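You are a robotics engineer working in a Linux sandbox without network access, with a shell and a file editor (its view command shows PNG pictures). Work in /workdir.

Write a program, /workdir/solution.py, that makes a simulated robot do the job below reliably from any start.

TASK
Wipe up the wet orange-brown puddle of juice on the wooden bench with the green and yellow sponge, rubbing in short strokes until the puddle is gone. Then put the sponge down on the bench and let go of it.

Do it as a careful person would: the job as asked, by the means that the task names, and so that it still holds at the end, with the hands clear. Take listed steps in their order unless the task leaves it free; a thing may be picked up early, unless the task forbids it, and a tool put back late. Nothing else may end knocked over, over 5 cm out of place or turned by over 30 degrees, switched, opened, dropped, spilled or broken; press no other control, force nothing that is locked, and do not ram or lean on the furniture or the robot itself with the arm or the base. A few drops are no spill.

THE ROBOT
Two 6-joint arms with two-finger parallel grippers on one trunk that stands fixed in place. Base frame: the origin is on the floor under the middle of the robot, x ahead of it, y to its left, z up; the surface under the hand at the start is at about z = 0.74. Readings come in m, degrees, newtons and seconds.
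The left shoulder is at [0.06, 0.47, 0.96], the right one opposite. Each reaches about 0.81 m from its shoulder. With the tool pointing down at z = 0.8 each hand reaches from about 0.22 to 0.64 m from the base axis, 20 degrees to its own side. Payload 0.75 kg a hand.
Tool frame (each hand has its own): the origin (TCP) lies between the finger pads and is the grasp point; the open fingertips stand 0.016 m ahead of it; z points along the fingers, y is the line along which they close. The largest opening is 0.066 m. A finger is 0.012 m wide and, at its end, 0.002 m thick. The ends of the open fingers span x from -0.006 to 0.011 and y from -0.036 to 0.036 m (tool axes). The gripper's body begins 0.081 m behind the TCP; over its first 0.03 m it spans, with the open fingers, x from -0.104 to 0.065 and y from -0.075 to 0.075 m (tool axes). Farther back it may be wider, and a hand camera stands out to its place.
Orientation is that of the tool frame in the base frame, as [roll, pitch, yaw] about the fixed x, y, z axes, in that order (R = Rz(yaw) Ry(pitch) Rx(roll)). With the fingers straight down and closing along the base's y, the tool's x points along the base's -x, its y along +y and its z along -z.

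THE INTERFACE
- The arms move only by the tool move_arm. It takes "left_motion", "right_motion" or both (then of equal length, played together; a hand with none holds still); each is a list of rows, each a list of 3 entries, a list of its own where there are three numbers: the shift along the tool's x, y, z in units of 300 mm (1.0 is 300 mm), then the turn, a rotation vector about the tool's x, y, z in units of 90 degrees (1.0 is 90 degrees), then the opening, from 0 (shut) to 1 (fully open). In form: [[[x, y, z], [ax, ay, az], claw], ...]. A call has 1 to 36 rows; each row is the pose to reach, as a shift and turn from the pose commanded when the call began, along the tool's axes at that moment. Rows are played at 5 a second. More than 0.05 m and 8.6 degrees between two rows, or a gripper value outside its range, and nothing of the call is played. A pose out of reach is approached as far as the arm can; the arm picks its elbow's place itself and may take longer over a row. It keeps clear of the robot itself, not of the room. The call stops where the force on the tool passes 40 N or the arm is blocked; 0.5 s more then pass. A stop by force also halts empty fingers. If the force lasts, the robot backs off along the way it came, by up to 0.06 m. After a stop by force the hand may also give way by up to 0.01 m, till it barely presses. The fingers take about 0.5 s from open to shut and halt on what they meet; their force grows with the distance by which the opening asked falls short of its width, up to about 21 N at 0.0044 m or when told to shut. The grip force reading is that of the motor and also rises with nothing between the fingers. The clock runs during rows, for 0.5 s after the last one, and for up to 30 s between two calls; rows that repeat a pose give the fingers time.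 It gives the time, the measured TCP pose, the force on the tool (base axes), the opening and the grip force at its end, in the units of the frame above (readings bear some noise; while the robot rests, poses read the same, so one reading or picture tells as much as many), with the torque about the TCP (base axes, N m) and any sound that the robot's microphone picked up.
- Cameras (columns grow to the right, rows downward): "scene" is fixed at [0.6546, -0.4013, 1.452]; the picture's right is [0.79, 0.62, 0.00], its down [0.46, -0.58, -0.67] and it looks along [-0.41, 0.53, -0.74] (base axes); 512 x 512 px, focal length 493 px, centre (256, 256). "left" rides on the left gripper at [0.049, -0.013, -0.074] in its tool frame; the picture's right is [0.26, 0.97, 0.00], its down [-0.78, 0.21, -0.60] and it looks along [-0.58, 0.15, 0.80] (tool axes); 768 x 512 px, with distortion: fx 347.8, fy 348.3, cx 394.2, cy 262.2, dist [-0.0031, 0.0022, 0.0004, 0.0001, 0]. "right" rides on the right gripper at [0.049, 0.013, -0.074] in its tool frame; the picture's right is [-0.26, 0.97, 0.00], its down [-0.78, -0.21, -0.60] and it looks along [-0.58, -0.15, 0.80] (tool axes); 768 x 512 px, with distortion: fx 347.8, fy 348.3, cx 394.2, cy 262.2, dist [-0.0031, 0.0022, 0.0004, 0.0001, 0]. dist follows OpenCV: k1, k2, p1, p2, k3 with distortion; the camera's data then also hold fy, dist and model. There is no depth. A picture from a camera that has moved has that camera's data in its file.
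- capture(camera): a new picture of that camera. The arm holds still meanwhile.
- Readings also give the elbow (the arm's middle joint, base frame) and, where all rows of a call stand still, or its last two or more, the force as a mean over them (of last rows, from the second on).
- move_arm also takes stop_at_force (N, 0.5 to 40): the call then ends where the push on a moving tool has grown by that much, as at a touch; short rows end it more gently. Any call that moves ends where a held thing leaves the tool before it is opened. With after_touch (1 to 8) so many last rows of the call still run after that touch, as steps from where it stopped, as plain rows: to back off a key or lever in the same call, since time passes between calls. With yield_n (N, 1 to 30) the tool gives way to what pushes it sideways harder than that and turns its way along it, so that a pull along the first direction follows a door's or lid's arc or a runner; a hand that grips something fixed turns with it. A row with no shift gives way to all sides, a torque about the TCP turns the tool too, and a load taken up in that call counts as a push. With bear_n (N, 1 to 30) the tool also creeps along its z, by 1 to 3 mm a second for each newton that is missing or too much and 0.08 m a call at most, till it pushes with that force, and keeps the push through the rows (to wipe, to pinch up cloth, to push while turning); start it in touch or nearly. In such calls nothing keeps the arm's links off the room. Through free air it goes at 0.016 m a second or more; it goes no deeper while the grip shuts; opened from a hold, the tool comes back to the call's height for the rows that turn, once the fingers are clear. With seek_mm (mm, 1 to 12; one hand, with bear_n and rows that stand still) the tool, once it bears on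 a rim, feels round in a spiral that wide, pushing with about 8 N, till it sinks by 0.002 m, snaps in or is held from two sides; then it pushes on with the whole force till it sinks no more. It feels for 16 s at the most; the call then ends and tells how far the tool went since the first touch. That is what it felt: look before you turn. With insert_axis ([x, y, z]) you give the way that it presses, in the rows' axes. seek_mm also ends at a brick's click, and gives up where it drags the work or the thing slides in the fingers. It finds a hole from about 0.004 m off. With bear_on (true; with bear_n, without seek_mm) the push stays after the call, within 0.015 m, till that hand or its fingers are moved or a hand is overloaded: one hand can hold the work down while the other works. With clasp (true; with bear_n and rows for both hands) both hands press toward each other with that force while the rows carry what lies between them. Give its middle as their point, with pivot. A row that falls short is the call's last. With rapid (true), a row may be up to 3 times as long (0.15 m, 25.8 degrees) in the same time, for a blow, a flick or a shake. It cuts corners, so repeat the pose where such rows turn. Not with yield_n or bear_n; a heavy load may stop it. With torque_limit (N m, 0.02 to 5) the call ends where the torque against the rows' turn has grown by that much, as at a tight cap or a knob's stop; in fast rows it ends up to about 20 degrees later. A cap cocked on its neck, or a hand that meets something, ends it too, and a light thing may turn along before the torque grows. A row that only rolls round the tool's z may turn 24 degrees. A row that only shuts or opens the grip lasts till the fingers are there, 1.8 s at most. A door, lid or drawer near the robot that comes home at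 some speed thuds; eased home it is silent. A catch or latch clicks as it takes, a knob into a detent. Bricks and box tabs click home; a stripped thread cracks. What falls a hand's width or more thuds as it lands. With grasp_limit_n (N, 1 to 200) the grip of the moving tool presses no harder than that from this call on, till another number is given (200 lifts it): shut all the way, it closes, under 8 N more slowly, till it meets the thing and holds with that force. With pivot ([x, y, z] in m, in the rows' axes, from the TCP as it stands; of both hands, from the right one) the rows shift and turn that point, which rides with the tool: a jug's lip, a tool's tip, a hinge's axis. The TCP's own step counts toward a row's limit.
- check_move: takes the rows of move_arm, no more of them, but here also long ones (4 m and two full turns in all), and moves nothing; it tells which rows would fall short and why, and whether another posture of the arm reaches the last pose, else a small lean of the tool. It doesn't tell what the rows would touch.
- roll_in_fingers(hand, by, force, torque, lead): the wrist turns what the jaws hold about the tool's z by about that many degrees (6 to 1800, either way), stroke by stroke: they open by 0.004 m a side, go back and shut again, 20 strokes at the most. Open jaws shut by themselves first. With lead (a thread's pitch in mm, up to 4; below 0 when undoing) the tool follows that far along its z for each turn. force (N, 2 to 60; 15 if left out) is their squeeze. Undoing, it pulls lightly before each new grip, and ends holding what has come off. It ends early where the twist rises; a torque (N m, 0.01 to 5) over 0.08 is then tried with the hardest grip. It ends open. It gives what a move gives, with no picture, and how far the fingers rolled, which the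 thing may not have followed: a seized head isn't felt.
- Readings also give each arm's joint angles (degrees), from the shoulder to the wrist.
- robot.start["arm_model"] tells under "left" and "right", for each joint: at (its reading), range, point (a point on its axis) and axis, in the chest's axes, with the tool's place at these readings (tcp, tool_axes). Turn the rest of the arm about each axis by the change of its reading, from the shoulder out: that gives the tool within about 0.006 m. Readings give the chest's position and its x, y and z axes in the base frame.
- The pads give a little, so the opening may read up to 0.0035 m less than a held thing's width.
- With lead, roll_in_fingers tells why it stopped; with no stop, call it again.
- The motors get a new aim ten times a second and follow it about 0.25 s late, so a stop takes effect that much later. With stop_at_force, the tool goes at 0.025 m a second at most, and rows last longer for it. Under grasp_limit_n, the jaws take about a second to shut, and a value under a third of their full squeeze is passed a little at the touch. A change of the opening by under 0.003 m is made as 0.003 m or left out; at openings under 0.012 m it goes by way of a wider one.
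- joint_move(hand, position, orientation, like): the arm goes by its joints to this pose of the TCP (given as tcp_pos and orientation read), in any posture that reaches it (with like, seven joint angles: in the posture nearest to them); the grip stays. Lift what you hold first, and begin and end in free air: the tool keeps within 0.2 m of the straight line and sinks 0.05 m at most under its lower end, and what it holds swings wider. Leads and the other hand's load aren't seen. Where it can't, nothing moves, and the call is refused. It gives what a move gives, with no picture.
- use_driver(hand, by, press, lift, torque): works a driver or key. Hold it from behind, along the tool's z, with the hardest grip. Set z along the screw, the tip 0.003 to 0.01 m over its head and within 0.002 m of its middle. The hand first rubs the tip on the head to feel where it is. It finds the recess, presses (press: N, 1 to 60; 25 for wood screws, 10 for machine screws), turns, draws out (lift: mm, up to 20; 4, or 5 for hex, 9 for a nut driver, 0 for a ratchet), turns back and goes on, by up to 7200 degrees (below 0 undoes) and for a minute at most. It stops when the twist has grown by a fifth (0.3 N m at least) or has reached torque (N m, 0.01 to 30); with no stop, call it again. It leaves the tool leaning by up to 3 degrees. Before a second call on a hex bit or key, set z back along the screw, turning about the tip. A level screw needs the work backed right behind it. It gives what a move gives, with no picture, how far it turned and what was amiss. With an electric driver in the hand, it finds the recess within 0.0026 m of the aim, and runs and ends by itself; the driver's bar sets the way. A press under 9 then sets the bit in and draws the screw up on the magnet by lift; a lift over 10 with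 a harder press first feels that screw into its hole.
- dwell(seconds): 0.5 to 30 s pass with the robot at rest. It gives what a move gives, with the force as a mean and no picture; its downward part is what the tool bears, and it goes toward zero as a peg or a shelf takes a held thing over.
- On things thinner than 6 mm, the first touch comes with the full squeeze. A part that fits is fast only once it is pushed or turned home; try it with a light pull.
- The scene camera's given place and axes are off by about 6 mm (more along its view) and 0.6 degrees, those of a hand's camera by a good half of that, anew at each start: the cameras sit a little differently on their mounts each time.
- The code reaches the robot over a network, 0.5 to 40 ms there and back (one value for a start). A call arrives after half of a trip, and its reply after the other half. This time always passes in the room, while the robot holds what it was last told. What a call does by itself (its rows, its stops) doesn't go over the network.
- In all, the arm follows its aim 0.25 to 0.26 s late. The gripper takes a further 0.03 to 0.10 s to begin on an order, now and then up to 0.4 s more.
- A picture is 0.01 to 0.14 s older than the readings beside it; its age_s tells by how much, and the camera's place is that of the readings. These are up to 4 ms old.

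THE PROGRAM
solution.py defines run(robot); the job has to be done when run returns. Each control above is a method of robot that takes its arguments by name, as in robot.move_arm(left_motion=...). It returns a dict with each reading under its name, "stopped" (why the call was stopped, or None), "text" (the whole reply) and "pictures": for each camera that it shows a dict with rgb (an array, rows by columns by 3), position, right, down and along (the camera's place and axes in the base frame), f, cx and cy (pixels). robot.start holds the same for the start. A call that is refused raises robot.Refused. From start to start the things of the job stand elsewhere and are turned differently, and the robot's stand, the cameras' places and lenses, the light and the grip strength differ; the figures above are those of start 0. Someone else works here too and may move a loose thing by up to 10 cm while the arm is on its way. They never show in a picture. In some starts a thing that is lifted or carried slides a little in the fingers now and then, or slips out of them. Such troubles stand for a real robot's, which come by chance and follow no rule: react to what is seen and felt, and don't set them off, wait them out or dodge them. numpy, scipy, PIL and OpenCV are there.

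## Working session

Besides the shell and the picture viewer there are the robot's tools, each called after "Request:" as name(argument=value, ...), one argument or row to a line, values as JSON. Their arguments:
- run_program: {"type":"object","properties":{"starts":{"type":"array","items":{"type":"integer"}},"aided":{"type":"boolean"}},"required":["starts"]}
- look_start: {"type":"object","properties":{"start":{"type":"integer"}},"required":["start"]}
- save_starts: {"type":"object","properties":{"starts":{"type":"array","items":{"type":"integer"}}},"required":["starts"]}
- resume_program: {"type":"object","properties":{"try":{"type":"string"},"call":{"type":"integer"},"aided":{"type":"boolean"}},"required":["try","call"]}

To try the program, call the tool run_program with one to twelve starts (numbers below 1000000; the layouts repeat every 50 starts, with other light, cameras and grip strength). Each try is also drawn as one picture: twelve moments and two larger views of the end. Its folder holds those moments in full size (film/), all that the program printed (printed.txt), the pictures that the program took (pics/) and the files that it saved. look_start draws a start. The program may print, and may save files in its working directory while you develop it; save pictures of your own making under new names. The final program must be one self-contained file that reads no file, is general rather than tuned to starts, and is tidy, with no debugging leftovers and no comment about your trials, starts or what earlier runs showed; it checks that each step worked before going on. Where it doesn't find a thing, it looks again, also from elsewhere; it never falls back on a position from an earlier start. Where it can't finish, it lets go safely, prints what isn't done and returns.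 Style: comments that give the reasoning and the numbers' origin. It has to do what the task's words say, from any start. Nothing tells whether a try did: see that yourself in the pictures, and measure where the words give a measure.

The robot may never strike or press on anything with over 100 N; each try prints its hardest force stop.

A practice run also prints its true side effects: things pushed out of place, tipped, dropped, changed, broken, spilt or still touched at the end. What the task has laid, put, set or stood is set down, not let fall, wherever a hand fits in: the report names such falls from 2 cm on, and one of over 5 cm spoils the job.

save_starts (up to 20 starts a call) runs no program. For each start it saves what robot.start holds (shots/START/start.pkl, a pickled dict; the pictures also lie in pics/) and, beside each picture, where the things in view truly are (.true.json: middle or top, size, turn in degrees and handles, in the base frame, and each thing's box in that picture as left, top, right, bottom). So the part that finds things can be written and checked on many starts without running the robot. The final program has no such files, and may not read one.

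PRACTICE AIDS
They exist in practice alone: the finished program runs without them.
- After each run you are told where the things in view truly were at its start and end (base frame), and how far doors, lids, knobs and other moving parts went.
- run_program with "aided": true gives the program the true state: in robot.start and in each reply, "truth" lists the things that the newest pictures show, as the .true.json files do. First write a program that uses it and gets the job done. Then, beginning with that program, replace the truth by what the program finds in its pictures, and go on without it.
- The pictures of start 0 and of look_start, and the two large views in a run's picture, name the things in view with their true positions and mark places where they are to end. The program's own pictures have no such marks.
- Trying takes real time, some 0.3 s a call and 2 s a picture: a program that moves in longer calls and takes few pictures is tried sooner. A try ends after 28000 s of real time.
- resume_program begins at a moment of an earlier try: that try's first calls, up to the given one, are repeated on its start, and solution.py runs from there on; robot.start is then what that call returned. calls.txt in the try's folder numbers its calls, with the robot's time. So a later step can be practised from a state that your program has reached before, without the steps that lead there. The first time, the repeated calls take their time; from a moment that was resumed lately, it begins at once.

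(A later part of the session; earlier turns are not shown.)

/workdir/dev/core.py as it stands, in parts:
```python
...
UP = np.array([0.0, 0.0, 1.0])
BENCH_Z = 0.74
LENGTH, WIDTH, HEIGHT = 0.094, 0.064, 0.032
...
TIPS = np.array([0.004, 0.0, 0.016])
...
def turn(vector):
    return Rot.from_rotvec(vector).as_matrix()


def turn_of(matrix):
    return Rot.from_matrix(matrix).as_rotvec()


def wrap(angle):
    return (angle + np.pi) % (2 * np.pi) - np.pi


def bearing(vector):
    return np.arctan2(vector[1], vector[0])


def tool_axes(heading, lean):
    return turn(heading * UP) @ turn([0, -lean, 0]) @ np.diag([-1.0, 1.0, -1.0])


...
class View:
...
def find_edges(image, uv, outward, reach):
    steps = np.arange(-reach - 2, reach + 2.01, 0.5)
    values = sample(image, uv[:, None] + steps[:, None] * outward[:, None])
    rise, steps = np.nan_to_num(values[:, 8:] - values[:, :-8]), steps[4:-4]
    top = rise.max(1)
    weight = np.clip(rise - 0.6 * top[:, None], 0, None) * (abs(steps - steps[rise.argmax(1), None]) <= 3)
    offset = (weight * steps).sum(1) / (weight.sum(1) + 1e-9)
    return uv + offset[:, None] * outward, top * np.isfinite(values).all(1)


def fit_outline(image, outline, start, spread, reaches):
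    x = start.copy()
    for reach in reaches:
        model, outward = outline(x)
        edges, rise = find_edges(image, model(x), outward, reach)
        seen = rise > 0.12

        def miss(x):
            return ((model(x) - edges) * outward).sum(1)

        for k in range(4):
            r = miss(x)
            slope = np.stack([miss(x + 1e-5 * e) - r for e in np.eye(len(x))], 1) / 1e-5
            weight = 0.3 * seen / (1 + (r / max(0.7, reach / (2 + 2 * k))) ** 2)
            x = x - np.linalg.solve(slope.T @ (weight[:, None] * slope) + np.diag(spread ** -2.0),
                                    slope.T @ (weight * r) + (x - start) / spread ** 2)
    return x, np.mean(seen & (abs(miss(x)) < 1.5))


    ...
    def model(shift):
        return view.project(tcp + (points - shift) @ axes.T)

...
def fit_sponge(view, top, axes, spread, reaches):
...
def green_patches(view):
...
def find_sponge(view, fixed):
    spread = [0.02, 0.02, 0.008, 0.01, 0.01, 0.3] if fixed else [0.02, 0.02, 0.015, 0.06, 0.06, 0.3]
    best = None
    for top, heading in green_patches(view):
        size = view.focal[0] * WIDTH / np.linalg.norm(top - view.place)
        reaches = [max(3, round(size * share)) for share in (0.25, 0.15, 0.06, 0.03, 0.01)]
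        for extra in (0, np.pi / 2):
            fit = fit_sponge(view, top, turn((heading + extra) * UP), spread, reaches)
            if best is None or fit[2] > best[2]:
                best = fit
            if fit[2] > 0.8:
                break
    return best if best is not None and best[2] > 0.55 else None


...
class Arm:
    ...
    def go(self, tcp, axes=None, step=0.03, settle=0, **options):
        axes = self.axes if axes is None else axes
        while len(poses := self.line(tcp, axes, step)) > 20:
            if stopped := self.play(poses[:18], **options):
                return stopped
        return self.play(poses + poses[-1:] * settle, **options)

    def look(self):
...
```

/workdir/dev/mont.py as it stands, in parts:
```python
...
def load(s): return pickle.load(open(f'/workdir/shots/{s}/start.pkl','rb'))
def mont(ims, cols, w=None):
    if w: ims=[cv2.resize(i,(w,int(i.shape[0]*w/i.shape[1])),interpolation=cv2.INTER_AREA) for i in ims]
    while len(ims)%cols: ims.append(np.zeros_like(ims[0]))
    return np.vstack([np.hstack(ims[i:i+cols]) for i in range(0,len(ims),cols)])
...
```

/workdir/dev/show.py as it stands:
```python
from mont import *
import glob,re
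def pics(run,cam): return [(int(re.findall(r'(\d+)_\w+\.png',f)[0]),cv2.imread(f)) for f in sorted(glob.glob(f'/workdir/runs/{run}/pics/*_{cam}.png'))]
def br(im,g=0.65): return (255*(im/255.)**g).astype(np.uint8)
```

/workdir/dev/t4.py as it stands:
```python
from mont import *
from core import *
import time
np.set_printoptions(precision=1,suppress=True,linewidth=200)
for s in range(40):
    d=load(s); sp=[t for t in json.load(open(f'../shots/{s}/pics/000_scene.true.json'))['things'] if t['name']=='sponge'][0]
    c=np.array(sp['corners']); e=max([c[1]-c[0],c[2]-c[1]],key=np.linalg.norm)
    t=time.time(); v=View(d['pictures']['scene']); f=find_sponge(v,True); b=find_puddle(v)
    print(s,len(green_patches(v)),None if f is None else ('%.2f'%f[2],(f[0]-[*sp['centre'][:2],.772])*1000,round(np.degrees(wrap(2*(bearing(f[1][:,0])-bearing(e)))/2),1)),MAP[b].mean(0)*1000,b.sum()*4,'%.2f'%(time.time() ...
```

View /workdir/dev/a.png

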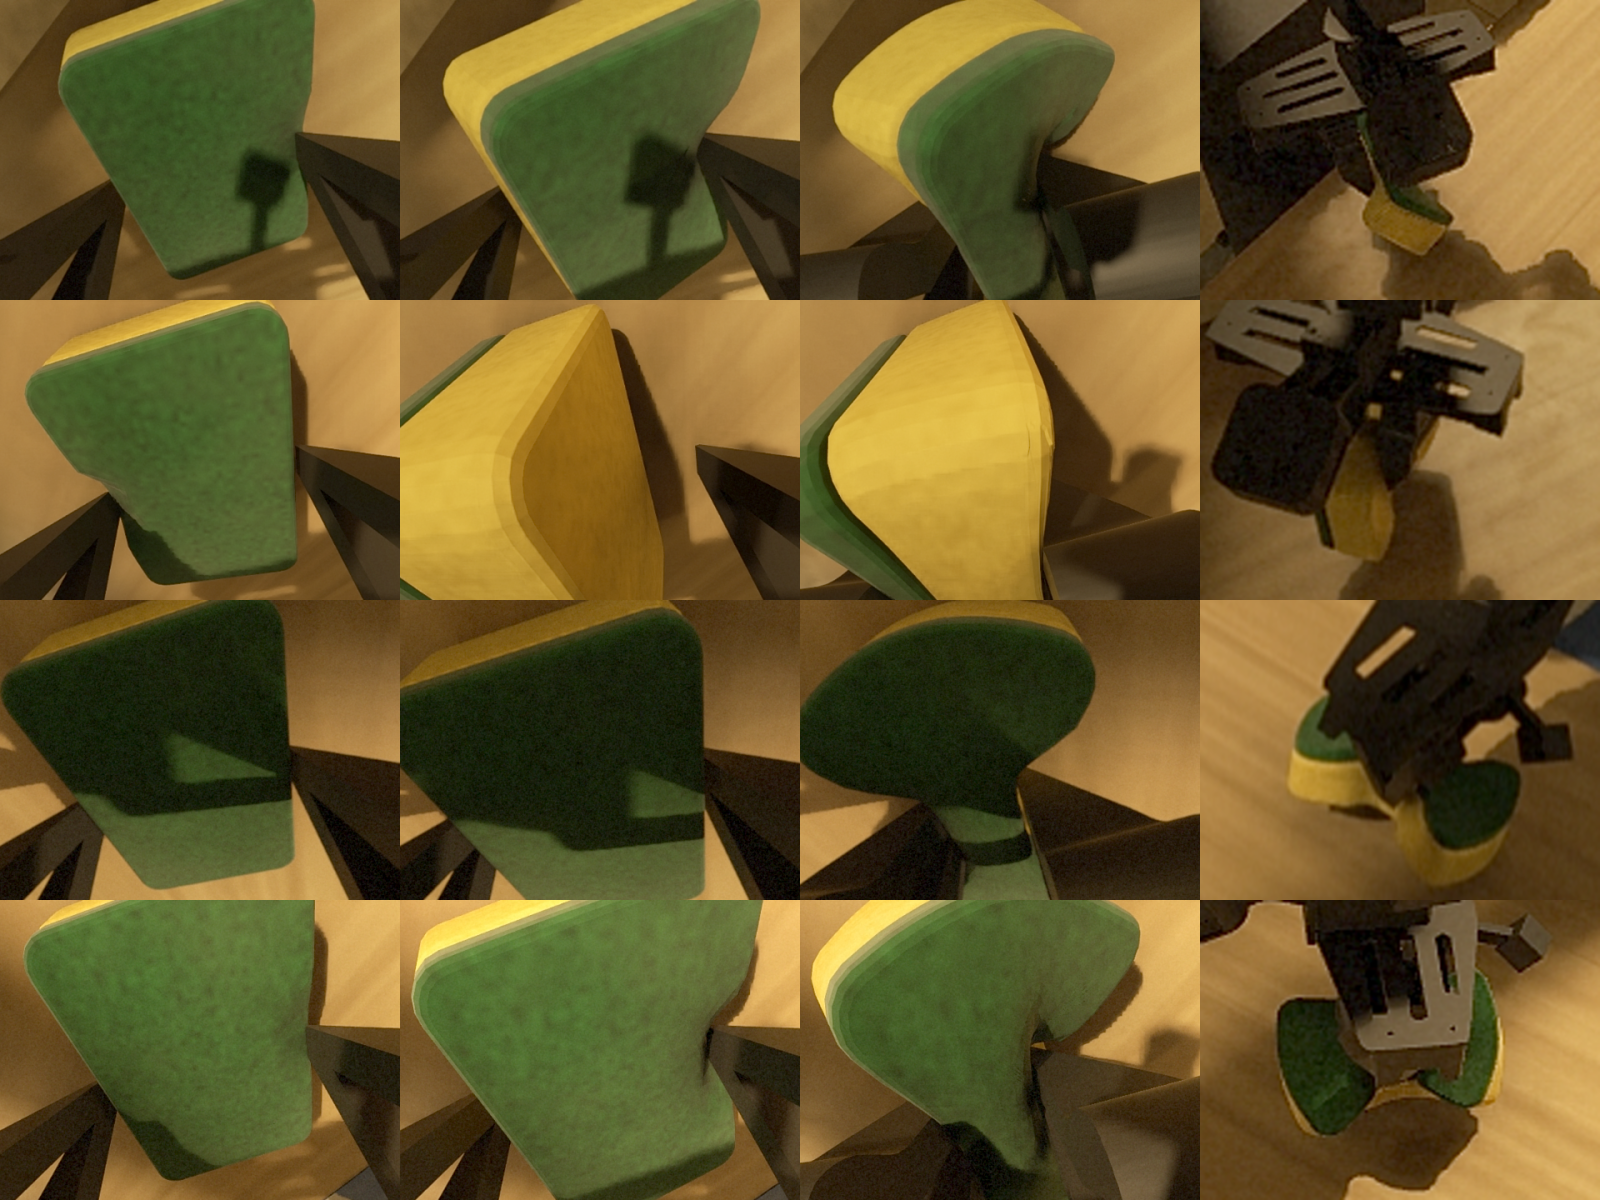

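```bash
cd /workdir; python3 - <<'E'
s=open('dev/core.py').read()
s=s.replace("""    return uv + offset[:, None] * outward, top * np.isfinite(values).all(1)""","""    return uv + offset[:, None] * outward, top, np.isfinite(values).all(1)""")
s=s.replace("""        edges, rise = find_edges(image, model(x), outward, reach)
        seen = rise > 0.12""","""        edges, rise, inside = find_edges(image, model(x), outward, reach)
        seen = inside & (rise > 0.12)""")
s=s.replace("return x, np.mean(seen & (abs(miss(x)) < 1.5))","return x, np.sum(seen & (abs(miss(x)) < 1.5)) / max(inside.sum(), 0.75 * len(inside))")
s=s.replace("[0.02, 0.02, 0.008, 0.01, 0.01, 0.3] if fixed","[0.02, 0.02, 0.001, 0.005, 0.005, 0.3] if fixed")
s=s.replace("""def tool_axes(heading, lean):
    return turn(heading * UP) @ turn([0, -lean, 0]) @""","""def tool_axes(heading, lean, roll=0.0):
    return turn(heading * UP) @ turn([roll, 0, 0]) @ turn([0, -lean, 0]) @""")
open('dev/core.py','w').write(s)
E
cat > dev/exp2.py <<'E'

np.set_printoptions(precision=1,suppress=True,linewidth=200)
def level(arm,fit):
    top,axes,_=fit
    dR=Rot.align_vectors([UP],[axes[:,2]])[0].as_matrix()
    return dR, arm.tcp+dR@(top-arm.tcp), bearing((dR@axes)[:,0])
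def run(robot):
  import sys
  out=open('log.txt','w')
  def P(*a): print(*a,file=out,flush=True)
  arm=Arm(robot,'right')
  top,axes,q=find_sponge(View(robot.start['pictures']['scene']),True)
  hd=bearing(axes[:,0]); nat=bearing(top-arm.shoulder)
  if abs(wrap(hd-nat+0.3))>np.pi/2: hd+=np.pi
  for trial,(side,rolld) in enumerate([(1,9),(-1,9),(1,12),(-1,12)]):
    lean=np.radians(10); roll=np.radians(rolld)*side
    A=tool_axes(hd,lean,roll)
    def aim(h,y,A):
        H=turn(hd*UP); back=max(h,0)*np.tan(lean)+np.clip(0.5*h,0,0.025)
        return top+H@[-back,y*side,h]-A@TIPS
    def rel(tag):
        nonlocal fit
        v=arm.look(); f=fit_sponge(v,fit[0],fit[1],[.01]*3+[.06]*3,(30,15,8,5,3))
        if f[1][:,0]@[np.cos(hd),np.sin(hd),0]<0: f=(f[0],f[1]@turn(np.pi*UP),f[2])
        P(tag,'q %.2f'%f[2],'tips',f[1].T@(arm.tcp+arm.axes@TIPS-f[0])*1000,'roll %.1f'%np.degrees(np.arcsin(f[1][:,2]@arm.axes[:,1])),'moved',turn(hd*UP).T@(f[0]-fit[0])*1000,np.degrees(turn_of(f[1]@fit[1].T)))
        if f[2]>0.6: fit=f
    arm.go(aim(0.08,-0.007,A),A,settle=1)
    for k,h in enumerate((0.04,0.016,-0.0015)):
        v=arm.look(); fit=find_sponge(v,False)
        if fit is None: P('lost'); return
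        dR,top,h2=level(arm,fit)
        hd=hd+wrap(2*(h2-hd))/2; A=tool_axes(hd,lean,roll)
        if fit[1][:,0]@[np.cos(hd),np.sin(hd),0]<0: fit=(fit[0],fit[1]@turn(np.pi*UP),fit[2])
        err=turn(hd*UP).T@(arm.tcp+dR@arm.axes@TIPS-top)
        P(trial,'q %.2f'%fit[2],'tips',err*1000,'rot',np.degrees(turn_of(A.T@dR@arm.axes)),'dR',np.degrees(turn_of(dR)))
        if k<2: arm.go(aim(h,-0.007,A),dR.T@A,settle=1,step=0.015)
        else: arm.go(aim(h,-0.007,dR@arm.axes),settle=1,step=0.008)
    rel(' down')
    Y=turn(hd*UP)[:,1]*side
    arm.go(arm.tcp+0.012*Y,step=0.004,settle=1); rel(' push')
    tip=arm.tcp+arm.axes@TIPS; A2=turn(-roll*turn(hd*UP)[:,0])@arm.axes
    arm.go(tip+0.006*Y-0.012*UP-A2@TIPS,A2,step=0.002,settle=1); rel(' in  ')
    dR,top,h2=level(arm,fit)
    arm.go(arm.tcp+UP*((top[2]-0.021)-(arm.tcp+arm.axes@TIPS)[2]),step=0.004,settle=1); rel(' deep')
    arm.claw=(0.75,0.65,0.55,0.45)[trial]
    arm.go(arm.tcp,settle=3); P('gap',arm.gap,arm.reply['right_grip_force'])
    arm.look(); robot.capture(camera='scene')
    arm.claw=1.0; arm.go(arm.tcp,settle=3); rel(' open')
    arm.go(arm.tcp+0.05*UP,step=0.008,settle=1); rel(' out ')
    dR,top,h2=level(arm,fit)
    arm.go(arm.tcp+0.05*UP)
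E
cat dev/core.py dev/exp2.py > solution.py
```

```text
(no output)
```

Request:
run_program(
  starts=[2,14],
)

```text
start 2: the program crashed; ended at 0 s after 0 calls; force stops 0; side effects: sponge was laid on the spill, not wiped over it; picture: runs/007_start2/film.png
truly, at the start (base frame, m): sponge middle [0.36, -0.11, 0.756]; work bench top [0.735, 0.42, 0.74], turned -90.0 degrees; end key socket middle [0.514, 0.347, 0.747], slid to -0.0 (shut 0.0, open 0.0); page down key socket middle [0.533, 0.348, 0.747], slid to -0.0 (shut 0.0, open 0.0); page up key socket middle [0.552, 0.349, 0.747], slid to -0.0 (shut 0.0, open 0.0); home key socket middle [0.57, 0.35, 0.747], slid to -0.0 (shut 0.0, open 0.0); back key socket middle [0.569, 0.378, 0.747], slid to -0.0 (shut 0.0, open 0.0); alt key socket middle [0.49, 0.44, 0.747], slid to -0.0 (shut 0.0, open 0.0); half-built keyboard middle [0.525, 0.49, 0.75], turned -87.0 degrees; red key switch middle [0.648, 0.403, 0.749], turned -85.0 degrees
truly, at the end (base frame, m): sponge middle [0.36, -0.11, 0.756]; work bench top [0.735, 0.42, 0.74], turned -90.0 degrees; end key socket middle [0.514, 0.347, 0.747], slid to -0.0 (shut 0.0, open 0.0); page down key socket middle [0.533, 0.348, 0.747], slid to -0.0 (shut 0.0, open 0.0); page up key socket middle [0.552, 0.349, 0.747], slid to -0.0 (shut 0.0, open 0.0); home key socket middle [0.57, 0.35, 0.747], slid to -0.0 (shut 0.0, open 0.0); back key socket middle [0.569, 0.378, 0.747], slid to -0.0 (shut 0.0, open 0.0); alt key socket middle [0.49, 0.44, 0.747], slid to -0.0 (shut 0.0, open 0.0); half-built keyboard middle [0.525, 0.49, 0.75], turned -87.0 degrees; red key switch middle [0.648, 0.403, 0.749], turned -85.0 degrees
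truly, parts that move: end key socket slides from 0 (shut) to 0 (open) mm: -0 at the start, -0 to -0 on the way, -0 at the end; page down key socket slides from 0 (shut) to 0 (open) mm: -0 at the start, -0 to -0 on the way, -0 at the end; page up key socket slides from 0 (shut) to 0 (open) mm: -0 at the start, -0 to -0 on the way, -0 at the end; home key socket slides from 0 (shut) to 0 (open) mm: -0 at the start, -0 to -0 on the way, -0 at the end; back key socket slides from 0 (shut) to 0 (open) mm: -0 at the start, -0 to -0 on the way, -0 at the end; alt key socket slides from 0 (shut) to 0 (open) mm: -0 at the start, -0 to -0 on the way, -0 at the end
Traceback (most recent call last):
  File "solution.py", line 279, in run
    top,axes,q=find_sponge(View(robot.start['pictures']['scene']),True)
    ^^^^^^^^^^
TypeError: cannot unpack non-iterable NoneType object

start 14: the program ran to its end; ended at 19 s after 24 calls; force stops 0; side effects: sponge tipped; sponge was laid on the spill, not wiped over it; picture: runs/007_start14/film.png
truly, at the start (base frame, m): sponge middle [0.408, -0.14, 0.756]; work bench top [0.685, 0.32, 0.74], turned -90.0 degrees; right key socket middle [0.445, 0.246, 0.747], slid to -0.0 (shut 0.0, open 0.0); down key socket middle [0.444, 0.265, 0.747], slid to -0.0 (shut 0.0, open 0.0); end key socket middle [0.463, 0.247, 0.747], slid to -0.0 (shut 0.0, open 0.0); left key socket middle [0.443, 0.284, 0.747], slid to -0.0 (shut 0.0, open 0.0); up key socket middle [0.462, 0.266, 0.747], slid to -0.0 (shut 0.0, open 0.0); page down key socket middle [0.482, 0.248, 0.747], slid to -0.0 (shut 0.0, open 0.0); shift key socket middle [0.461, 0.292, 0.747], slid to -0.0 (shut 0.0, open 0.0); page up key socket middle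 [0.501, 0.249, 0.747], slid to -0.0 (shut 0.0, open 0.0); enter key socket middle [0.481, 0.279, 0.747], slid to -0.0 (shut 0.0, open 0.0); backslash key socket middle [0.5, 0.272, 0.747], slid to -0.0 (shut 0.0, open 0.0); home key socket middle [0.52, 0.25, 0.747], slid to -0.0 (shut 0.0, open 0.0); alt key socket middle [0.44, 0.341, 0.747], slid to -0.0 (shut 0.0, open 0.0); close bracket key socket middle [0.499, 0.296, 0.747], slid to -0.0 (shut 0.0, open 0.0); back key socket middle [0.519, 0.278, 0.747], slid to -0.0 (shut 0.0, open 0.0)
truly, at the end (base frame, m): sponge middle [0.418, -0.126, 0.773]; work bench top [0.685, 0.32, 0.74], turned -90.0 degrees; right key socket middle [0.445, 0.246, 0.747], slid to -0.0 (shut 0.0, open 0.0); down key socket middle [0.444, 0.265, 0.747], slid to -0.0 (shut 0.0, open 0.0); end key socket middle [0.463, 0.247, 0.747], slid to -0.0 (shut 0.0, open 0.0); left key socket middle [0.443, 0.284, 0.747], slid to -0.0 (shut 0.0, open 0.0); up key socket middle [0.462, 0.266, 0.747], slid to -0.0 (shut 0.0, open 0.0); page down key socket middle [0.482, 0.248, 0.747], slid to -0.0 (shut 0.0, open 0.0); shift key socket middle [0.461, 0.292, 0.747], slid to -0.0 (shut 0.0, open 0.0); page up key socket middle [0.501, 0.249, 0.747], slid to -0.0 (shut 0.0, open 0.0); enter key socket middle [0.481, 0.279, 0.747], slid to -0.0 (shut 0.0, open 0.0); backslash key socket middle [0.5, 0.272, 0.747], slid to -0.0 (shut 0.0, open 0.0); home key socket middle [0.52, 0.25, 0.747], slid to -0.0 (shut 0.0, open 0.0); alt key socket middle [0.44, 0.341, 0.747], slid to -0.0 (shut 0.0, open 0.0); close bracket key socket middle [0.499, 0.296, 0.747], slid to -0.0 (shut 0.0, open 0.0); back key socket middle [0.519, 0.278, 0.747], slid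 to -0.0 (shut 0.0, open 0.0)
truly, parts that move: right key socket slides from 0 (shut) to 0 (open) mm: -0 at the start, -0 to -0 on the way, -0 at the end; down key socket slides from 0 (shut) to 0 (open) mm: -0 at the start, -0 to -0 on the way, -0 at the end; end key socket slides from 0 (shut) to 0 (open) mm: -0 at the start, -0 to -0 on the way, -0 at the end; left key socket slides from 0 (shut) to 0 (open) mm: -0 at the start, -0 to -0 on the way, -0 at the end; up key socket slides from 0 (shut) to 0 (open) mm: -0 at the start, -0 to -0 on the way, -0 at the end; page down key socket slides from 0 (shut) to 0 (open) mm: -0 at the start, -0 to -0 on the way, -0 at the end; shift key socket slides from 0 (shut) to 0 (open) mm: -0 at the start, -0 to -0 on the way, -0 at the end; page up key socket slides from 0 (shut) to 0 (open) mm: -0 at the start, -0 to -0 on the way, -0 at the end
```

```bash
cd /workdir; for d in $(ls -d runs/007*); do echo $d; cat $d/log.txt; done
```

```text
runs/007_start14
0 q 1.00 tips [-57.3   4.6  86.3] rot [-2.5 -2.7  2. ] dR [-0.3 -3.2  0. ]
0 q 0.97 tips [-25.5  -3.9  40.8] rot [0.6 0.2 0.2] dR [-0.4 -2.4  0. ]
0 q 0.97 tips [-9.6 -7.2 17.3] rot [0.1 1.3 0. ] dR [ 0.3 -1.5  0. ]
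 down q 0.82 tips [ 0.2 -6.7 -1.4] roll 8.6 moved [-0.3  0.5 -0.2] [-0.5 -0.8 -0.2]
 push q 0.88 tips [  0.1  -4.6 -11.2] roll 23.1 moved [0.7 9.  5.8] [-10.7   9.9  -0.1]
 in   q 0.00 tips [ -0.1   4.7 -21.2] roll 13.8 moved [0. 0. 0.] [0. 0. 0.]
 deep q 0.01 tips [ -0.2   7.9 -22.6] roll 13.9 moved [-0.  -2.4  2.3] [-0.1  0.1  0. ]
gap 0.0499 0.1
 open q 0.03 tips [ -3.4  -0.6 -30.2] roll 13.3 moved [2.  7.8 7.3] [-0.8 -1.6  3.2]
 out  q 0.25 tips [ -6.2 -10.3  -1.9] roll 10.9 moved [7.5 1.7 8.7] [ 1.4  0.7 -6.8]
lost
runs/007_start2
```

```bash
cd /workdir/dev; python3 - <<'E'
from show import *
P=pics('007_start14','right')
cv2.imwrite('a.png',mont([br(im)[:360,150:630] for n,im in P[3:9]],3,400))
from core import *
v=View(load(2)['pictures']['scene'])
for top,h in green_patches(v):
    for r in ([10,6,3,3,3],[10,6,4,3]):
        print(top,h,fit_sponge(v,top,turn(h*UP),[0.02, 0.02, 0.001, 0.005, 0.005, 0.3],r)[::2])
E
```

```text
[ 0.35600004 -0.11000001  0.772     ] -0.7853981 (array([ 0.352616  , -0.10876043,  0.7716119 ]), np.float64(0.5))
[ 0.35600004 -0.11000001  0.772     ] -0.7853981 (array([ 0.35277727, -0.10859403,  0.77159354]), np.float64(0.50625))
```

View /workdir/dev/a.png

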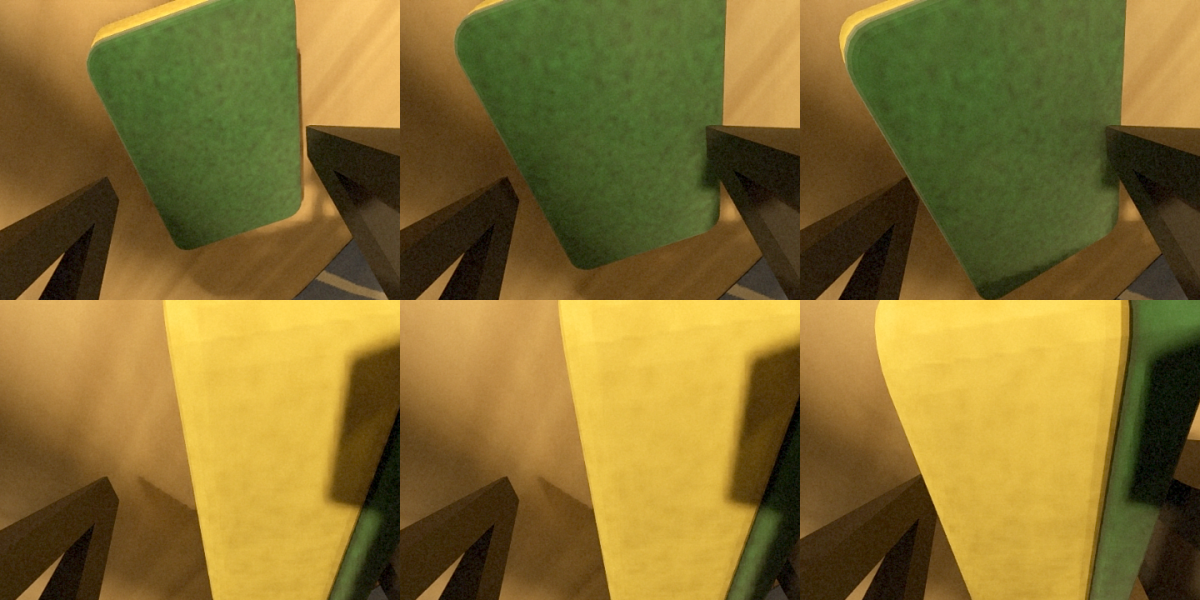

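```bash
cd /workdir; python3 - <<'E'
s=open('dev/core.py').read()
s=s.replace("""    spread = [0.02, 0.02, 0.001, 0.005, 0.005, 0.3] if fixed""","""    spread = [0.02, 0.02, 0.02, 0.005, 0.005, 0.3] if fixed""")
s=s.replace("""    return best if best is not None and best[2] > 0.55 else None""","""    if best is None or best[2] < 0.55:
        return None
    top, axes, support = best
    if fixed:
        top = view.place + (top - view.place) * (BENCH_Z + HEIGHT - view.place[2]) / (top[2] - view.place[2])
    return top, axes, support""")
open('dev/core.py','w').write(s)
E
cat > dev/exp3.py <<'E'

np.set_printoptions(precision=1,suppress=True,linewidth=200)
def level(arm,fit):
    top,axes,_=fit
    dR=Rot.align_vectors([UP],[axes[:,2]])[0].as_matrix()
    return dR, arm.tcp+dR@(top-arm.tcp), bearing((dR@axes)[:,0])
def run(robot):
  out=open('log.txt','w')
  def P(*a): print(*a,file=out,flush=True)
  arm=Arm(robot,'right')
  top,axes,q=find_sponge(View(robot.start['pictures']['scene']),True)
  hd=bearing(axes[:,0]); nat=bearing(top-arm.shoulder)
  if abs(wrap(hd-nat+0.3))>np.pi/2: hd+=np.pi
  for trial,(side,rolld) in enumerate([(1,16),(-1,7),(1,7),(-1,7)]):
    lean=np.radians(5); roll=np.radians(rolld)*side
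    A=tool_axes(hd,lean,roll)
    def aim(h,y,A):
        H=turn(hd*UP); back=max(h,0)*np.tan(lean)+np.clip(0.5*(h-0.02),0,0.025)
        return top+H@[-back,y*side,h]-A@TIPS
    def rel(tag):
        nonlocal fit
        v=arm.look(); f=fit_sponge(v,fit[0],fit[1],[.01]*3+[.06]*3,(30,15,8,5,3))
        H=turn(hd*UP).T
        P(tag,'q %.2f'%f[2],'tips',f[1].T@(arm.tcp+arm.axes@TIPS-f[0])*1000,'roll %.1f'%np.degrees(np.arcsin(f[1][:,2]@arm.axes[:,1])),'moved',H@(f[0]-fit[0])*1000,H@np.degrees(turn_of(f[1]@fit[1].T)),'z %.1f'%(arm.tcp[2]*1000))
        if f[2]>0.6: fit=f
    # y offset as a function of mid-tip height
    half=0.033*abs(np.sin(roll))
    Yf=(lambda h:-0.007) if trial==0 else (lambda h: -0.003-0.8*(min(h,0.025)-half))
    arm.go(aim(0.08,Yf(0.08),A),A,settle=1)
    for k,h in enumerate((0.045,0.025,0.016,0.008) if trial else (0.045,0.025,0.012,0.003)):
        v=arm.look(); fit=find_sponge(v,False)
        if fit is None: P('lost'); return
        dR,top,h2=level(arm,fit)
        hd=hd+wrap(2*(h2-hd))/2; A=tool_axes(hd,lean,roll)
        if fit[1][:,0]@[np.cos(hd),np.sin(hd),0]<0: fit=(fit[0],fit[1]@turn(np.pi*UP),fit[2])
        err=turn(hd*UP).T@(arm.tcp+dR@arm.axes@TIPS-top)
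        P(trial,'q %.2f'%fit[2],'tips',err*1000,'want y %.1f'%(Yf(err[2])*side*1000),'rot',np.degrees(turn_of(A.T@dR@arm.axes)),'dR',np.degrees(turn_of(dR)))
        if k<2: arm.go(aim(h,Yf(h),A),dR.T@A,settle=2,step=0.015)
        else: arm.go(aim(h,Yf(h),dR@arm.axes),settle=2,step=0.006)
    rel(' down')
    Y=turn(hd*UP)[:,1]*side
    if trial==0:
        for k in range(4):
            arm.go(arm.tcp+0.005*Y+0.0005*UP,step=0.003,settle=1); rel(' push')
    else:
        for k in range(4):
            arm.go(arm.tcp+0.0032*Y-0.004*UP,step=0.003,settle=1); rel(' diag')
        tip=arm.tcp+arm.axes@TIPS; A2=turn(-roll*turn(hd*UP)[:,0])@arm.axes
        if fit[2]>0.7:
          arm.go(tip-0.008*UP-A2@TIPS,A2,step=0.002,settle=1); rel(' in  ')
          for d in (4,-8,6):
            arm.go(arm.tcp+Y*d/1000+0.001*UP,step=0.003,settle=1); rel(' side')
    arm.go(arm.tcp+0.05*UP,step=0.008,settle=1); rel(' out ')
    dR,top,h2=level(arm,fit)
    arm.go(arm.tcp+0.05*UP)
E
cat dev/core.py dev/exp3.py > solution.py; cd dev; python3 t4.py | sed 's/array//; s/np.float64//' | cut -c1-50 | paste - - -
```

```text
0 1 ('0.89', ([-9. , 13.3,  0. ]), (0.3)) [501.  1	1 1 ('1.00', ([-7.9, -5.4,  0. ]), (-0.1)) [394.8 	2 1 ('1.00', ([-4.5,  0.8,  0. ]), (-0.5)) [447.1 
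3 2 ('0.99', ([ -2.3, -11.3,   0. ]), (0.6)) [401.	4 1 ('1.00', ([-5. ,  3.3,  0. ]), (-1.9)) [502.  	5 2 ('0.96', ([-7.7, -1. , -0. ]), (-0.3)) [397.8 
6 1 ('1.00', ([-2.1,  0.4,  0. ]), (0.2)) [447.9 1	7 2 ('0.88', ([-10.7,  -3. ,   0. ]), (-0.3)) [442	8 1 ('0.89', ([ 2.7, -4.5,  0. ]), (-0.3)) [405.8 
9 1 ('1.00', ([3.3, 4.4, 0. ]), (0.1)) [406.5 118.	10 1 ('1.00', ([ -8.2, -13.6,   0. ]), (0.8)) [396	11 1 ('1.00', ([ 6.1, -5.4,  0. ]), (-0.1)) [459.3
12 3 ('1.00', ([-10.7,   1.7,   0. ]), (0.3)) [390	13 3 ('1.00', ([ 2.7, -6.4,  0. ]), (0.4)) [405.1 	14 1 ('1.00', ([-1.8, 11.9,  0. ]), (0.4)) [401.9 
15 1 ('1.00', ([ 4.5, -6.4,  0. ]), (-0.2)) [405.6	16 1 ('1.00', ([-3.4, -7.4,  0. ]), (-0.6)) [448.5	17 1 ('1.00', ([ 6.3, -6.3,  0. ]), (-0.8)) [410.9
18 1 ('1.00', ([-13.7,   2.8,   0. ]), (-0.7)) [43	19 1 ('0.93', ([-2.2, -0.4,  0. ]), (-0.1)) [454.2	20 1 ('1.00', ([-9.4,  9. ,  0. ]), (-0.3)) [441.2
21 1 ('1.00', ([2.6, 4.1, 0. ]), (-0.3)) [403.6  6	22 1 ('1.00', ([-3.1, -2.2,  0. ]), (-0.1)) [397.4	23 3 ('1.00', ([2. , 2.5, 0. ]), (-1.3)) [402.1 10
24 2 ('0.89', ([-5.3,  4.9,  0. ]), (0.3)) [396.2 	25 1 ('1.00', ([ 6.7, -6.6,  0. ]), (-1.0)) [412.4	26 4 ('1.00', ([-1.2,  9.1,  0. ]), (-0.3)) [400.5
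27 1 ('0.87', ([ 6.4, -6.6,  0. ]), (-1.1)) [412.1	28 1 ('0.99', ([-5.2,  3.9,  0. ]), (0.6)) [400.6 	29 1 ('0.94', ([-0.9, -9.4,  0. ]), (0.2)) [404.5 
30 1 ('1.00', ([0.3, 2.7, 0. ]), (0.2)) [402.7 111	31 1 ('1.00', ([ 3.6, 12.5,  0. ]), (-1.4)) [406. 	32 1 ('1.00', ([10.9,  0.7,  0. ]), (-0.2)) [463.7
33 2 ('1.00', ([ 3.3, 12.7,  0. ]), (-0.1)) [404.9	34 1 ('0.97', ([-1.7,  8.1,  0. ]), (-0.3)) [399.7	35 1 ('0.92', ([ 7.7, -0.9,  0. ]), (-1.1)) [458.5
36 1 ('1.00', ([ 8.1, -5. ,  0. ]), (1.0)) [409.2 	37 1 ('1.00', ([18.2, -4.5,  0. ]), (0.2)) [421.2 	38 1 ('1.00', ([6.5, 0.1, 0. ]), (0.7)) [405.6 105
39 1 ('1.00', ([-7.6, -5.1,  0. ]), (0.5)) [393.  		
```

Request:
run_program(
  starts=[14],
)

```text
start 14: the program ran to its end; ended at 78 s after 108 calls; force stops 0; side effects: sponge is still touched; sponge was laid on the spill, not wiped over it; picture: runs/008_start14/film.png
truly, at the start (base frame, m): sponge middle [0.408, -0.14, 0.756]; work bench top [0.685, 0.32, 0.74], turned -90.0 degrees; right key socket middle [0.445, 0.246, 0.747], slid to -0.0 (shut 0.0, open 0.0); down key socket middle [0.444, 0.265, 0.747], slid to -0.0 (shut 0.0, open 0.0); end key socket middle [0.463, 0.247, 0.747], slid to -0.0 (shut 0.0, open 0.0); left key socket middle [0.443, 0.284, 0.747], slid to -0.0 (shut 0.0, open 0.0); up key socket middle [0.462, 0.266, 0.747], slid to -0.0 (shut 0.0, open 0.0); page down key socket middle [0.482, 0.248, 0.747], slid to -0.0 (shut 0.0, open 0.0); shift key socket middle [0.461, 0.292, 0.747], slid to -0.0 (shut 0.0, open 0.0); page up key socket middle [0.501, 0.249, 0.747], slid to -0.0 (shut 0.0, open 0.0); enter key socket middle [0.481, 0.279, 0.747], slid to -0.0 (shut 0.0, open 0.0); backslash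 key socket middle [0.5, 0.272, 0.747], slid to -0.0 (shut 0.0, open 0.0); home key socket middle [0.52, 0.25, 0.747], slid to -0.0 (shut 0.0, open 0.0); alt key socket middle [0.44, 0.341, 0.747], slid to -0.0 (shut 0.0, open 0.0); close bracket key socket middle [0.499, 0.296, 0.747], slid to -0.0 (shut 0.0, open 0.0); back key socket middle [0.519, 0.278, 0.747], slid to -0.0 (shut 0.0, open 0.0)
truly, at the end (base frame, m): sponge middle [0.413, -0.142, 0.819]; work bench top [0.685, 0.32, 0.74], turned -90.0 degrees; right key socket middle [0.445, 0.246, 0.747], slid to -0.0 (shut 0.0, open 0.0); down key socket middle [0.444, 0.265, 0.747], slid to -0.0 (shut 0.0, open 0.0); end key socket middle [0.463, 0.247, 0.747], slid to -0.0 (shut 0.0, open 0.0); left key socket middle [0.443, 0.284, 0.747], slid to -0.0 (shut 0.0, open 0.0); up key socket middle [0.462, 0.266, 0.747], slid to -0.0 (shut 0.0, open 0.0); page down key socket middle [0.482, 0.248, 0.747], slid to -0.0 (shut 0.0, open 0.0); shift key socket middle [0.461, 0.292, 0.747], slid to -0.0 (shut 0.0, open 0.0); page up key socket middle [0.501, 0.249, 0.747], slid to -0.0 (shut 0.0, open 0.0); enter key socket middle [0.481, 0.279, 0.747], slid to -0.0 (shut 0.0, open 0.0); backslash key socket middle [0.5, 0.272, 0.747], slid to -0.0 (shut 0.0, open 0.0); home key socket middle [0.52, 0.25, 0.747], slid to -0.0 (shut 0.0, open 0.0); alt key socket middle [0.44, 0.341, 0.747], slid to -0.0 (shut 0.0, open 0.0); close bracket key socket middle [0.499, 0.296, 0.747], slid to -0.0 (shut 0.0, open 0.0); back key socket middle [0.519, 0.278, 0.747], slid to -0.0 (shut 0.0, open 0.0)
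truly, parts that move: right key socket slides from 0 (shut) to 0 (open) mm: -0 at the start, -0 to -0 on the way, -0 at the end; down key socket slides from 0 (shut) to 0 (open) mm: -0 at the start, -0 to -0 on the way, -0 at the end; end key socket slides from 0 (shut) to 0 (open) mm: -0 at the start, -0 to -0 on the way, -0 at the end; left key socket slides from 0 (shut) to 0 (open) mm: -0 at the start, -0 to -0 on the way, -0 at the end; up key socket slides from 0 (shut) to 0 (open) mm: -0 at the start, -0 to -0 on the way, -0 at the end; page down key socket slides from 0 (shut) to 0 (open) mm: -0 at the start, -0 to -0 on the way, -0 at the end; shift key socket slides from 0 (shut) to 0 (open) mm: -0 at the start, -0 to -0 on the way, -0 at the end; page up key socket slides from 0 (shut) to 0 (open) mm: -0 at the start, -0 to -0 on the way, -0 at the end
```

```bash
cd /workdir; for d in $(ls -d runs/008*); do echo $d; cat $d/log.txt; done
```

```text
runs/008_start14
0 q 1.00 tips [-51.    6.7  88.2] want y -7.0 rot [-1.1 -2.4  1.2] dR [-0.9 -2.1  0. ]
0 q 1.00 tips [-13.8  -5.3  46.4] want y -7.0 rot [0.3 1.3 0.7] dR [-0.2 -0.6  0. ]
0 q 1.00 tips [-4.6 -7.4 25.5] want y -7.0 rot [-1.4  0.8 -0.7] dR [ 1.  -1.2  0. ]
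0 q 0.98 tips [-0.3 -7.3 11.8] want y -7.0 rot [-1.3  1.1 -0.2] dR [ 1.2 -1.   0. ]
 down q 0.97 tips [-0.2 -6.9  2.5] roll 17.6 moved [0.  0.3 0. ] [-0.3  0.  -0.1] z 787.0
 push q 0.97 tips [ 0.  -5.5  0.4] roll 17.3 moved [ 0.  -0.1  0. ] [ 0.  -0.1 -0. ] z 784.8
 push q 0.98 tips [ 0.4 -0.7  0.6] roll 17.3 moved [ 0.3 -0.1  0.2] [ 0.  -0.1  0.1] z 785.1
 push q 0.98 tips [ 0.9 -0.6  1. ] roll 17.7 moved [-0.3  4.6 -0. ] [-0.4  0.1  0.8] z 785.5
 push q 0.98 tips [ 1.1 -0.8  1.5] roll 18.6 moved [0.3 5.2 0.5] [-1.  -0.   0.2] z 786.5
 out  q 0.99 tips [ 1.5 -4.8 33.8] roll 14.4 moved [-0.8 -1.4 -0.6] [2.2 0.3 0.2] z 818.4
1 q 1.00 tips [-31.3  25.3  97.2] want y 19.8 rot [-3.2 -2.1  2.4] dR [-0.4 -2.4  0. ]
1 q 1.00 tips [-17.9  21.4  47.4] want y 19.8 rot [-0.9 -0.  -0.1] dR [ 0.4 -2.8  0. ]
1 q 0.97 tips [-4.3 21.4 25.1] want y 19.8 rot [ 0.4  0.3 -0.1] dR [-0.  -2.2  0. ]
1 q 0.99 tips [-1.7  9.9  8.4] want y 6.5 rot [ 0.7 -0.1 -0.3] dR [ 0.1 -2.9  0. ]
 down q 1.00 tips [-0.3  3.6  1.1] roll -8.9 moved [0.3 0.3 0.1] [ 0.4 -0.1 -0. ] z 789.1
 diag q 0.93 tips [ 1.1  0.4 -3.7] roll -9.7 moved [-0.3 -0.1 -0.2] [0.7 0.1 0. ] z 784.2
 diag q 0.89 tips [ 1.4 -1.  -9.2] roll -9.7 moved [-0.3 -1.8  0.4] [-0.1 -0.1 -0.9] z 779.1
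 diag q 0.90 tips [  1.7  -2.4 -13.8] roll -8.3 moved [-0.8 -0.9  0.3] [-1.3 -0.2 -0.6] z 774.8
 diag q 0.76 tips [  1.9  -2.9 -16. ] roll -7.7 moved [-0.4 -1.8 -0.3] [-0.4 -0.2 -0.4] z 772.4
 in   q 0.82 tips [  2.2  -1.  -27.7] roll -3.2 moved [ 0.9 -4.6 -1.1] [ 1.5 -0.2  0.8] z 759.6
 side q 0.86 tips [  2.1  -1.  -26.4] roll -4.4 moved [-0.4 -5.3  0.6] [ 1.2 -0.   0.1] z 761.5
 side q 0.88 tips [  2.5   0.5 -20.9] roll 3.3 moved [-0.1  9.9  1.9] [-6.9 -0.1  1.1] z 769.0
 side q 0.88 tips [  2.5  -1.2 -22.6] roll -3.1 moved [-0.  -6.  -2.4] [ 5.8  0.2 -0.3] z 764.8
 out  q 0.86 tips [ 2.5  3.5 13.3] roll -24.2 moved [-0.3 -3.7  9.2] [20.9 -3.  -1.5] z 810.4
2 q 0.99 tips [-34.  -43.2 101.5] want y -19.8 rot [-1.2 -0.1 -3.6] dR [ 0.1 -1.   0. ]
2 q 0.96 tips [-19.4 -19.4  55.3] want y -19.8 rot [-1.6 -0.9 -0.2] dR [-0.5 -1.5  0. ]
2 q 0.85 tips [ -2.9 -18.9  25.7] want y -19.8 rot [-0.8  1.   0.1] dR [ 0.6 -1.3  0. ]
2 q 0.86 tips [ -2.  -14.1  14.7] want y -11.5 rot [-0.4  0.8  0.1] dR [ 0.6 -1.6  0. ]
 down q 0.99 tips [-1.5 -5.   7.6] roll 7.6 moved [0.3 0.2 0.4] [ 0.  -0.   0.1] z 793.7
 diag q 0.98 tips [-0.6 -1.   4.1] roll 7.6 moved [-0.   0.2  0.1] [-0.  0.  0.] z 790.2
 diag q 0.98 tips [-0.5  0.7  0.7] roll 7.3 moved [ 0.2  0.5 -0. ] [ 0.3 -0.1  0. ] z 786.7
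 diag q 0.93 tips [-0.4  0.8 -3.8] roll 6.7 moved [0.1 3.8 0.1] [ 0.6 -0.2 -0.4] z 782.4
 diag q 0.93 tips [-0.3  0.9 -8.3] roll 6.2 moved [-0.2  1.9  0.2] [ 0.3 -0.  -0.2] z 778.2
 in   q 0.93 tips [  1.1   0.4 -16.8] roll 0.6 moved [-0.3  2.7  0.6] [-0.8  0.7  0.4] z 770.2
 side q 0.97 tips [  1.1   0.5 -16.1] roll 1.5 moved [0.2 4.4 0.3] [-0.8 -0.1  0. ] z 771.3
 side q 0.90 tips [  1.4  -1.  -23.2] roll -0.0 moved [-0.9 -7.5 -0.1] [ 0.5  0.1 -0.8] z 764.1
 side q 0.93 tips [  1.4   0.4 -19.3] roll 3.8 moved [0.1 5.1 1.2] [-3.2 -0.   0.2] z 769.1
 out  q 0.93 tips [ 1.5 -1.  16.5] roll -0.8 moved [-0.3 -6.4 -1.3] [ 2.8  0.4 -0.4] z 803.6
3 q 1.00 tips [-36.   21.1  98. ] want y 19.8 rot [-3.8 -2.5 -0.4] dR [-0.6 -3.   0. ]
3 q 0.99 tips [-15.4  20.7  45.5] want y 19.8 rot [-0.5  1.   0. ] dR [ 0.6 -2.7  0. ]
3 q 1.00 tips [-4.9 21.7 27.5] want y 19.8 rot [-0.3  0.4  0.2] dR [ 0.9 -2.7  0. ]
3 q 0.94 tips [-1.1 12.4  9. ] want y 7.0 rot [0.6 0.1 0.2] dR [ 0.5 -2.7  0. ]
 down q 0.98 tips [-0.3  3.3 -1.9] roll -9.2 moved [-0.2  0.6  0.7] [ 0.5  0.4 -0.3] z 786.2
 diag q 0.88 tips [  0.1   0.5 -10.2] roll -14.3 moved [ 0.3 -2.3  1.7] [ 5.   0.2 -0. ] z 779.7
 diag q 0.85 tips [  0.2  -0.8 -11.9] roll -14.0 moved [ 0.2 -1.2 -0.2] [-0.1  0.2  0. ] z 777.7
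 diag q 0.85 tips [  0.1  -1.3 -13.4] roll -12.6 moved [ 0.5 -1.6 -0.4] [-1.1  0.1  0.2] z 775.7
 diag q 0.77 tips [  0.   -2.4 -15.5] roll -11.2 moved [ 0.1 -0.1 -0.4] [-1.2 -0.1  0.1] z 773.3
 in   q 0.86 tips [  0.5  -1.2 -27.1] roll -3.0 moved [-0.2 -4.  -1.5] [-2.  -1.1  0. ] z 760.5
 side q 0.89 tips [  0.6  -0.9 -26.6] roll -3.0 moved [-0.3 -4.  -0.1] [ 0.  0. -0.] z 760.9
 side q 0.92 tips [  0.7   0.6 -21.9] roll 3.3 moved [0.  8.3 2.4] [-5.5 -0.2  0.6] z 768.1
 side q 0.88 tips [  1.1  -1.2 -23.6] roll -2.7 moved [-0.3 -5.5 -2.4] [ 5.2  0.1 -0.9] z 763.9
 out  q 0.82 tips [3.5 1.5 8.3] roll -16.1 moved [-0.3 -5.1 13.5] [ 13.6 -13.2  -3. ] z 809.9
```

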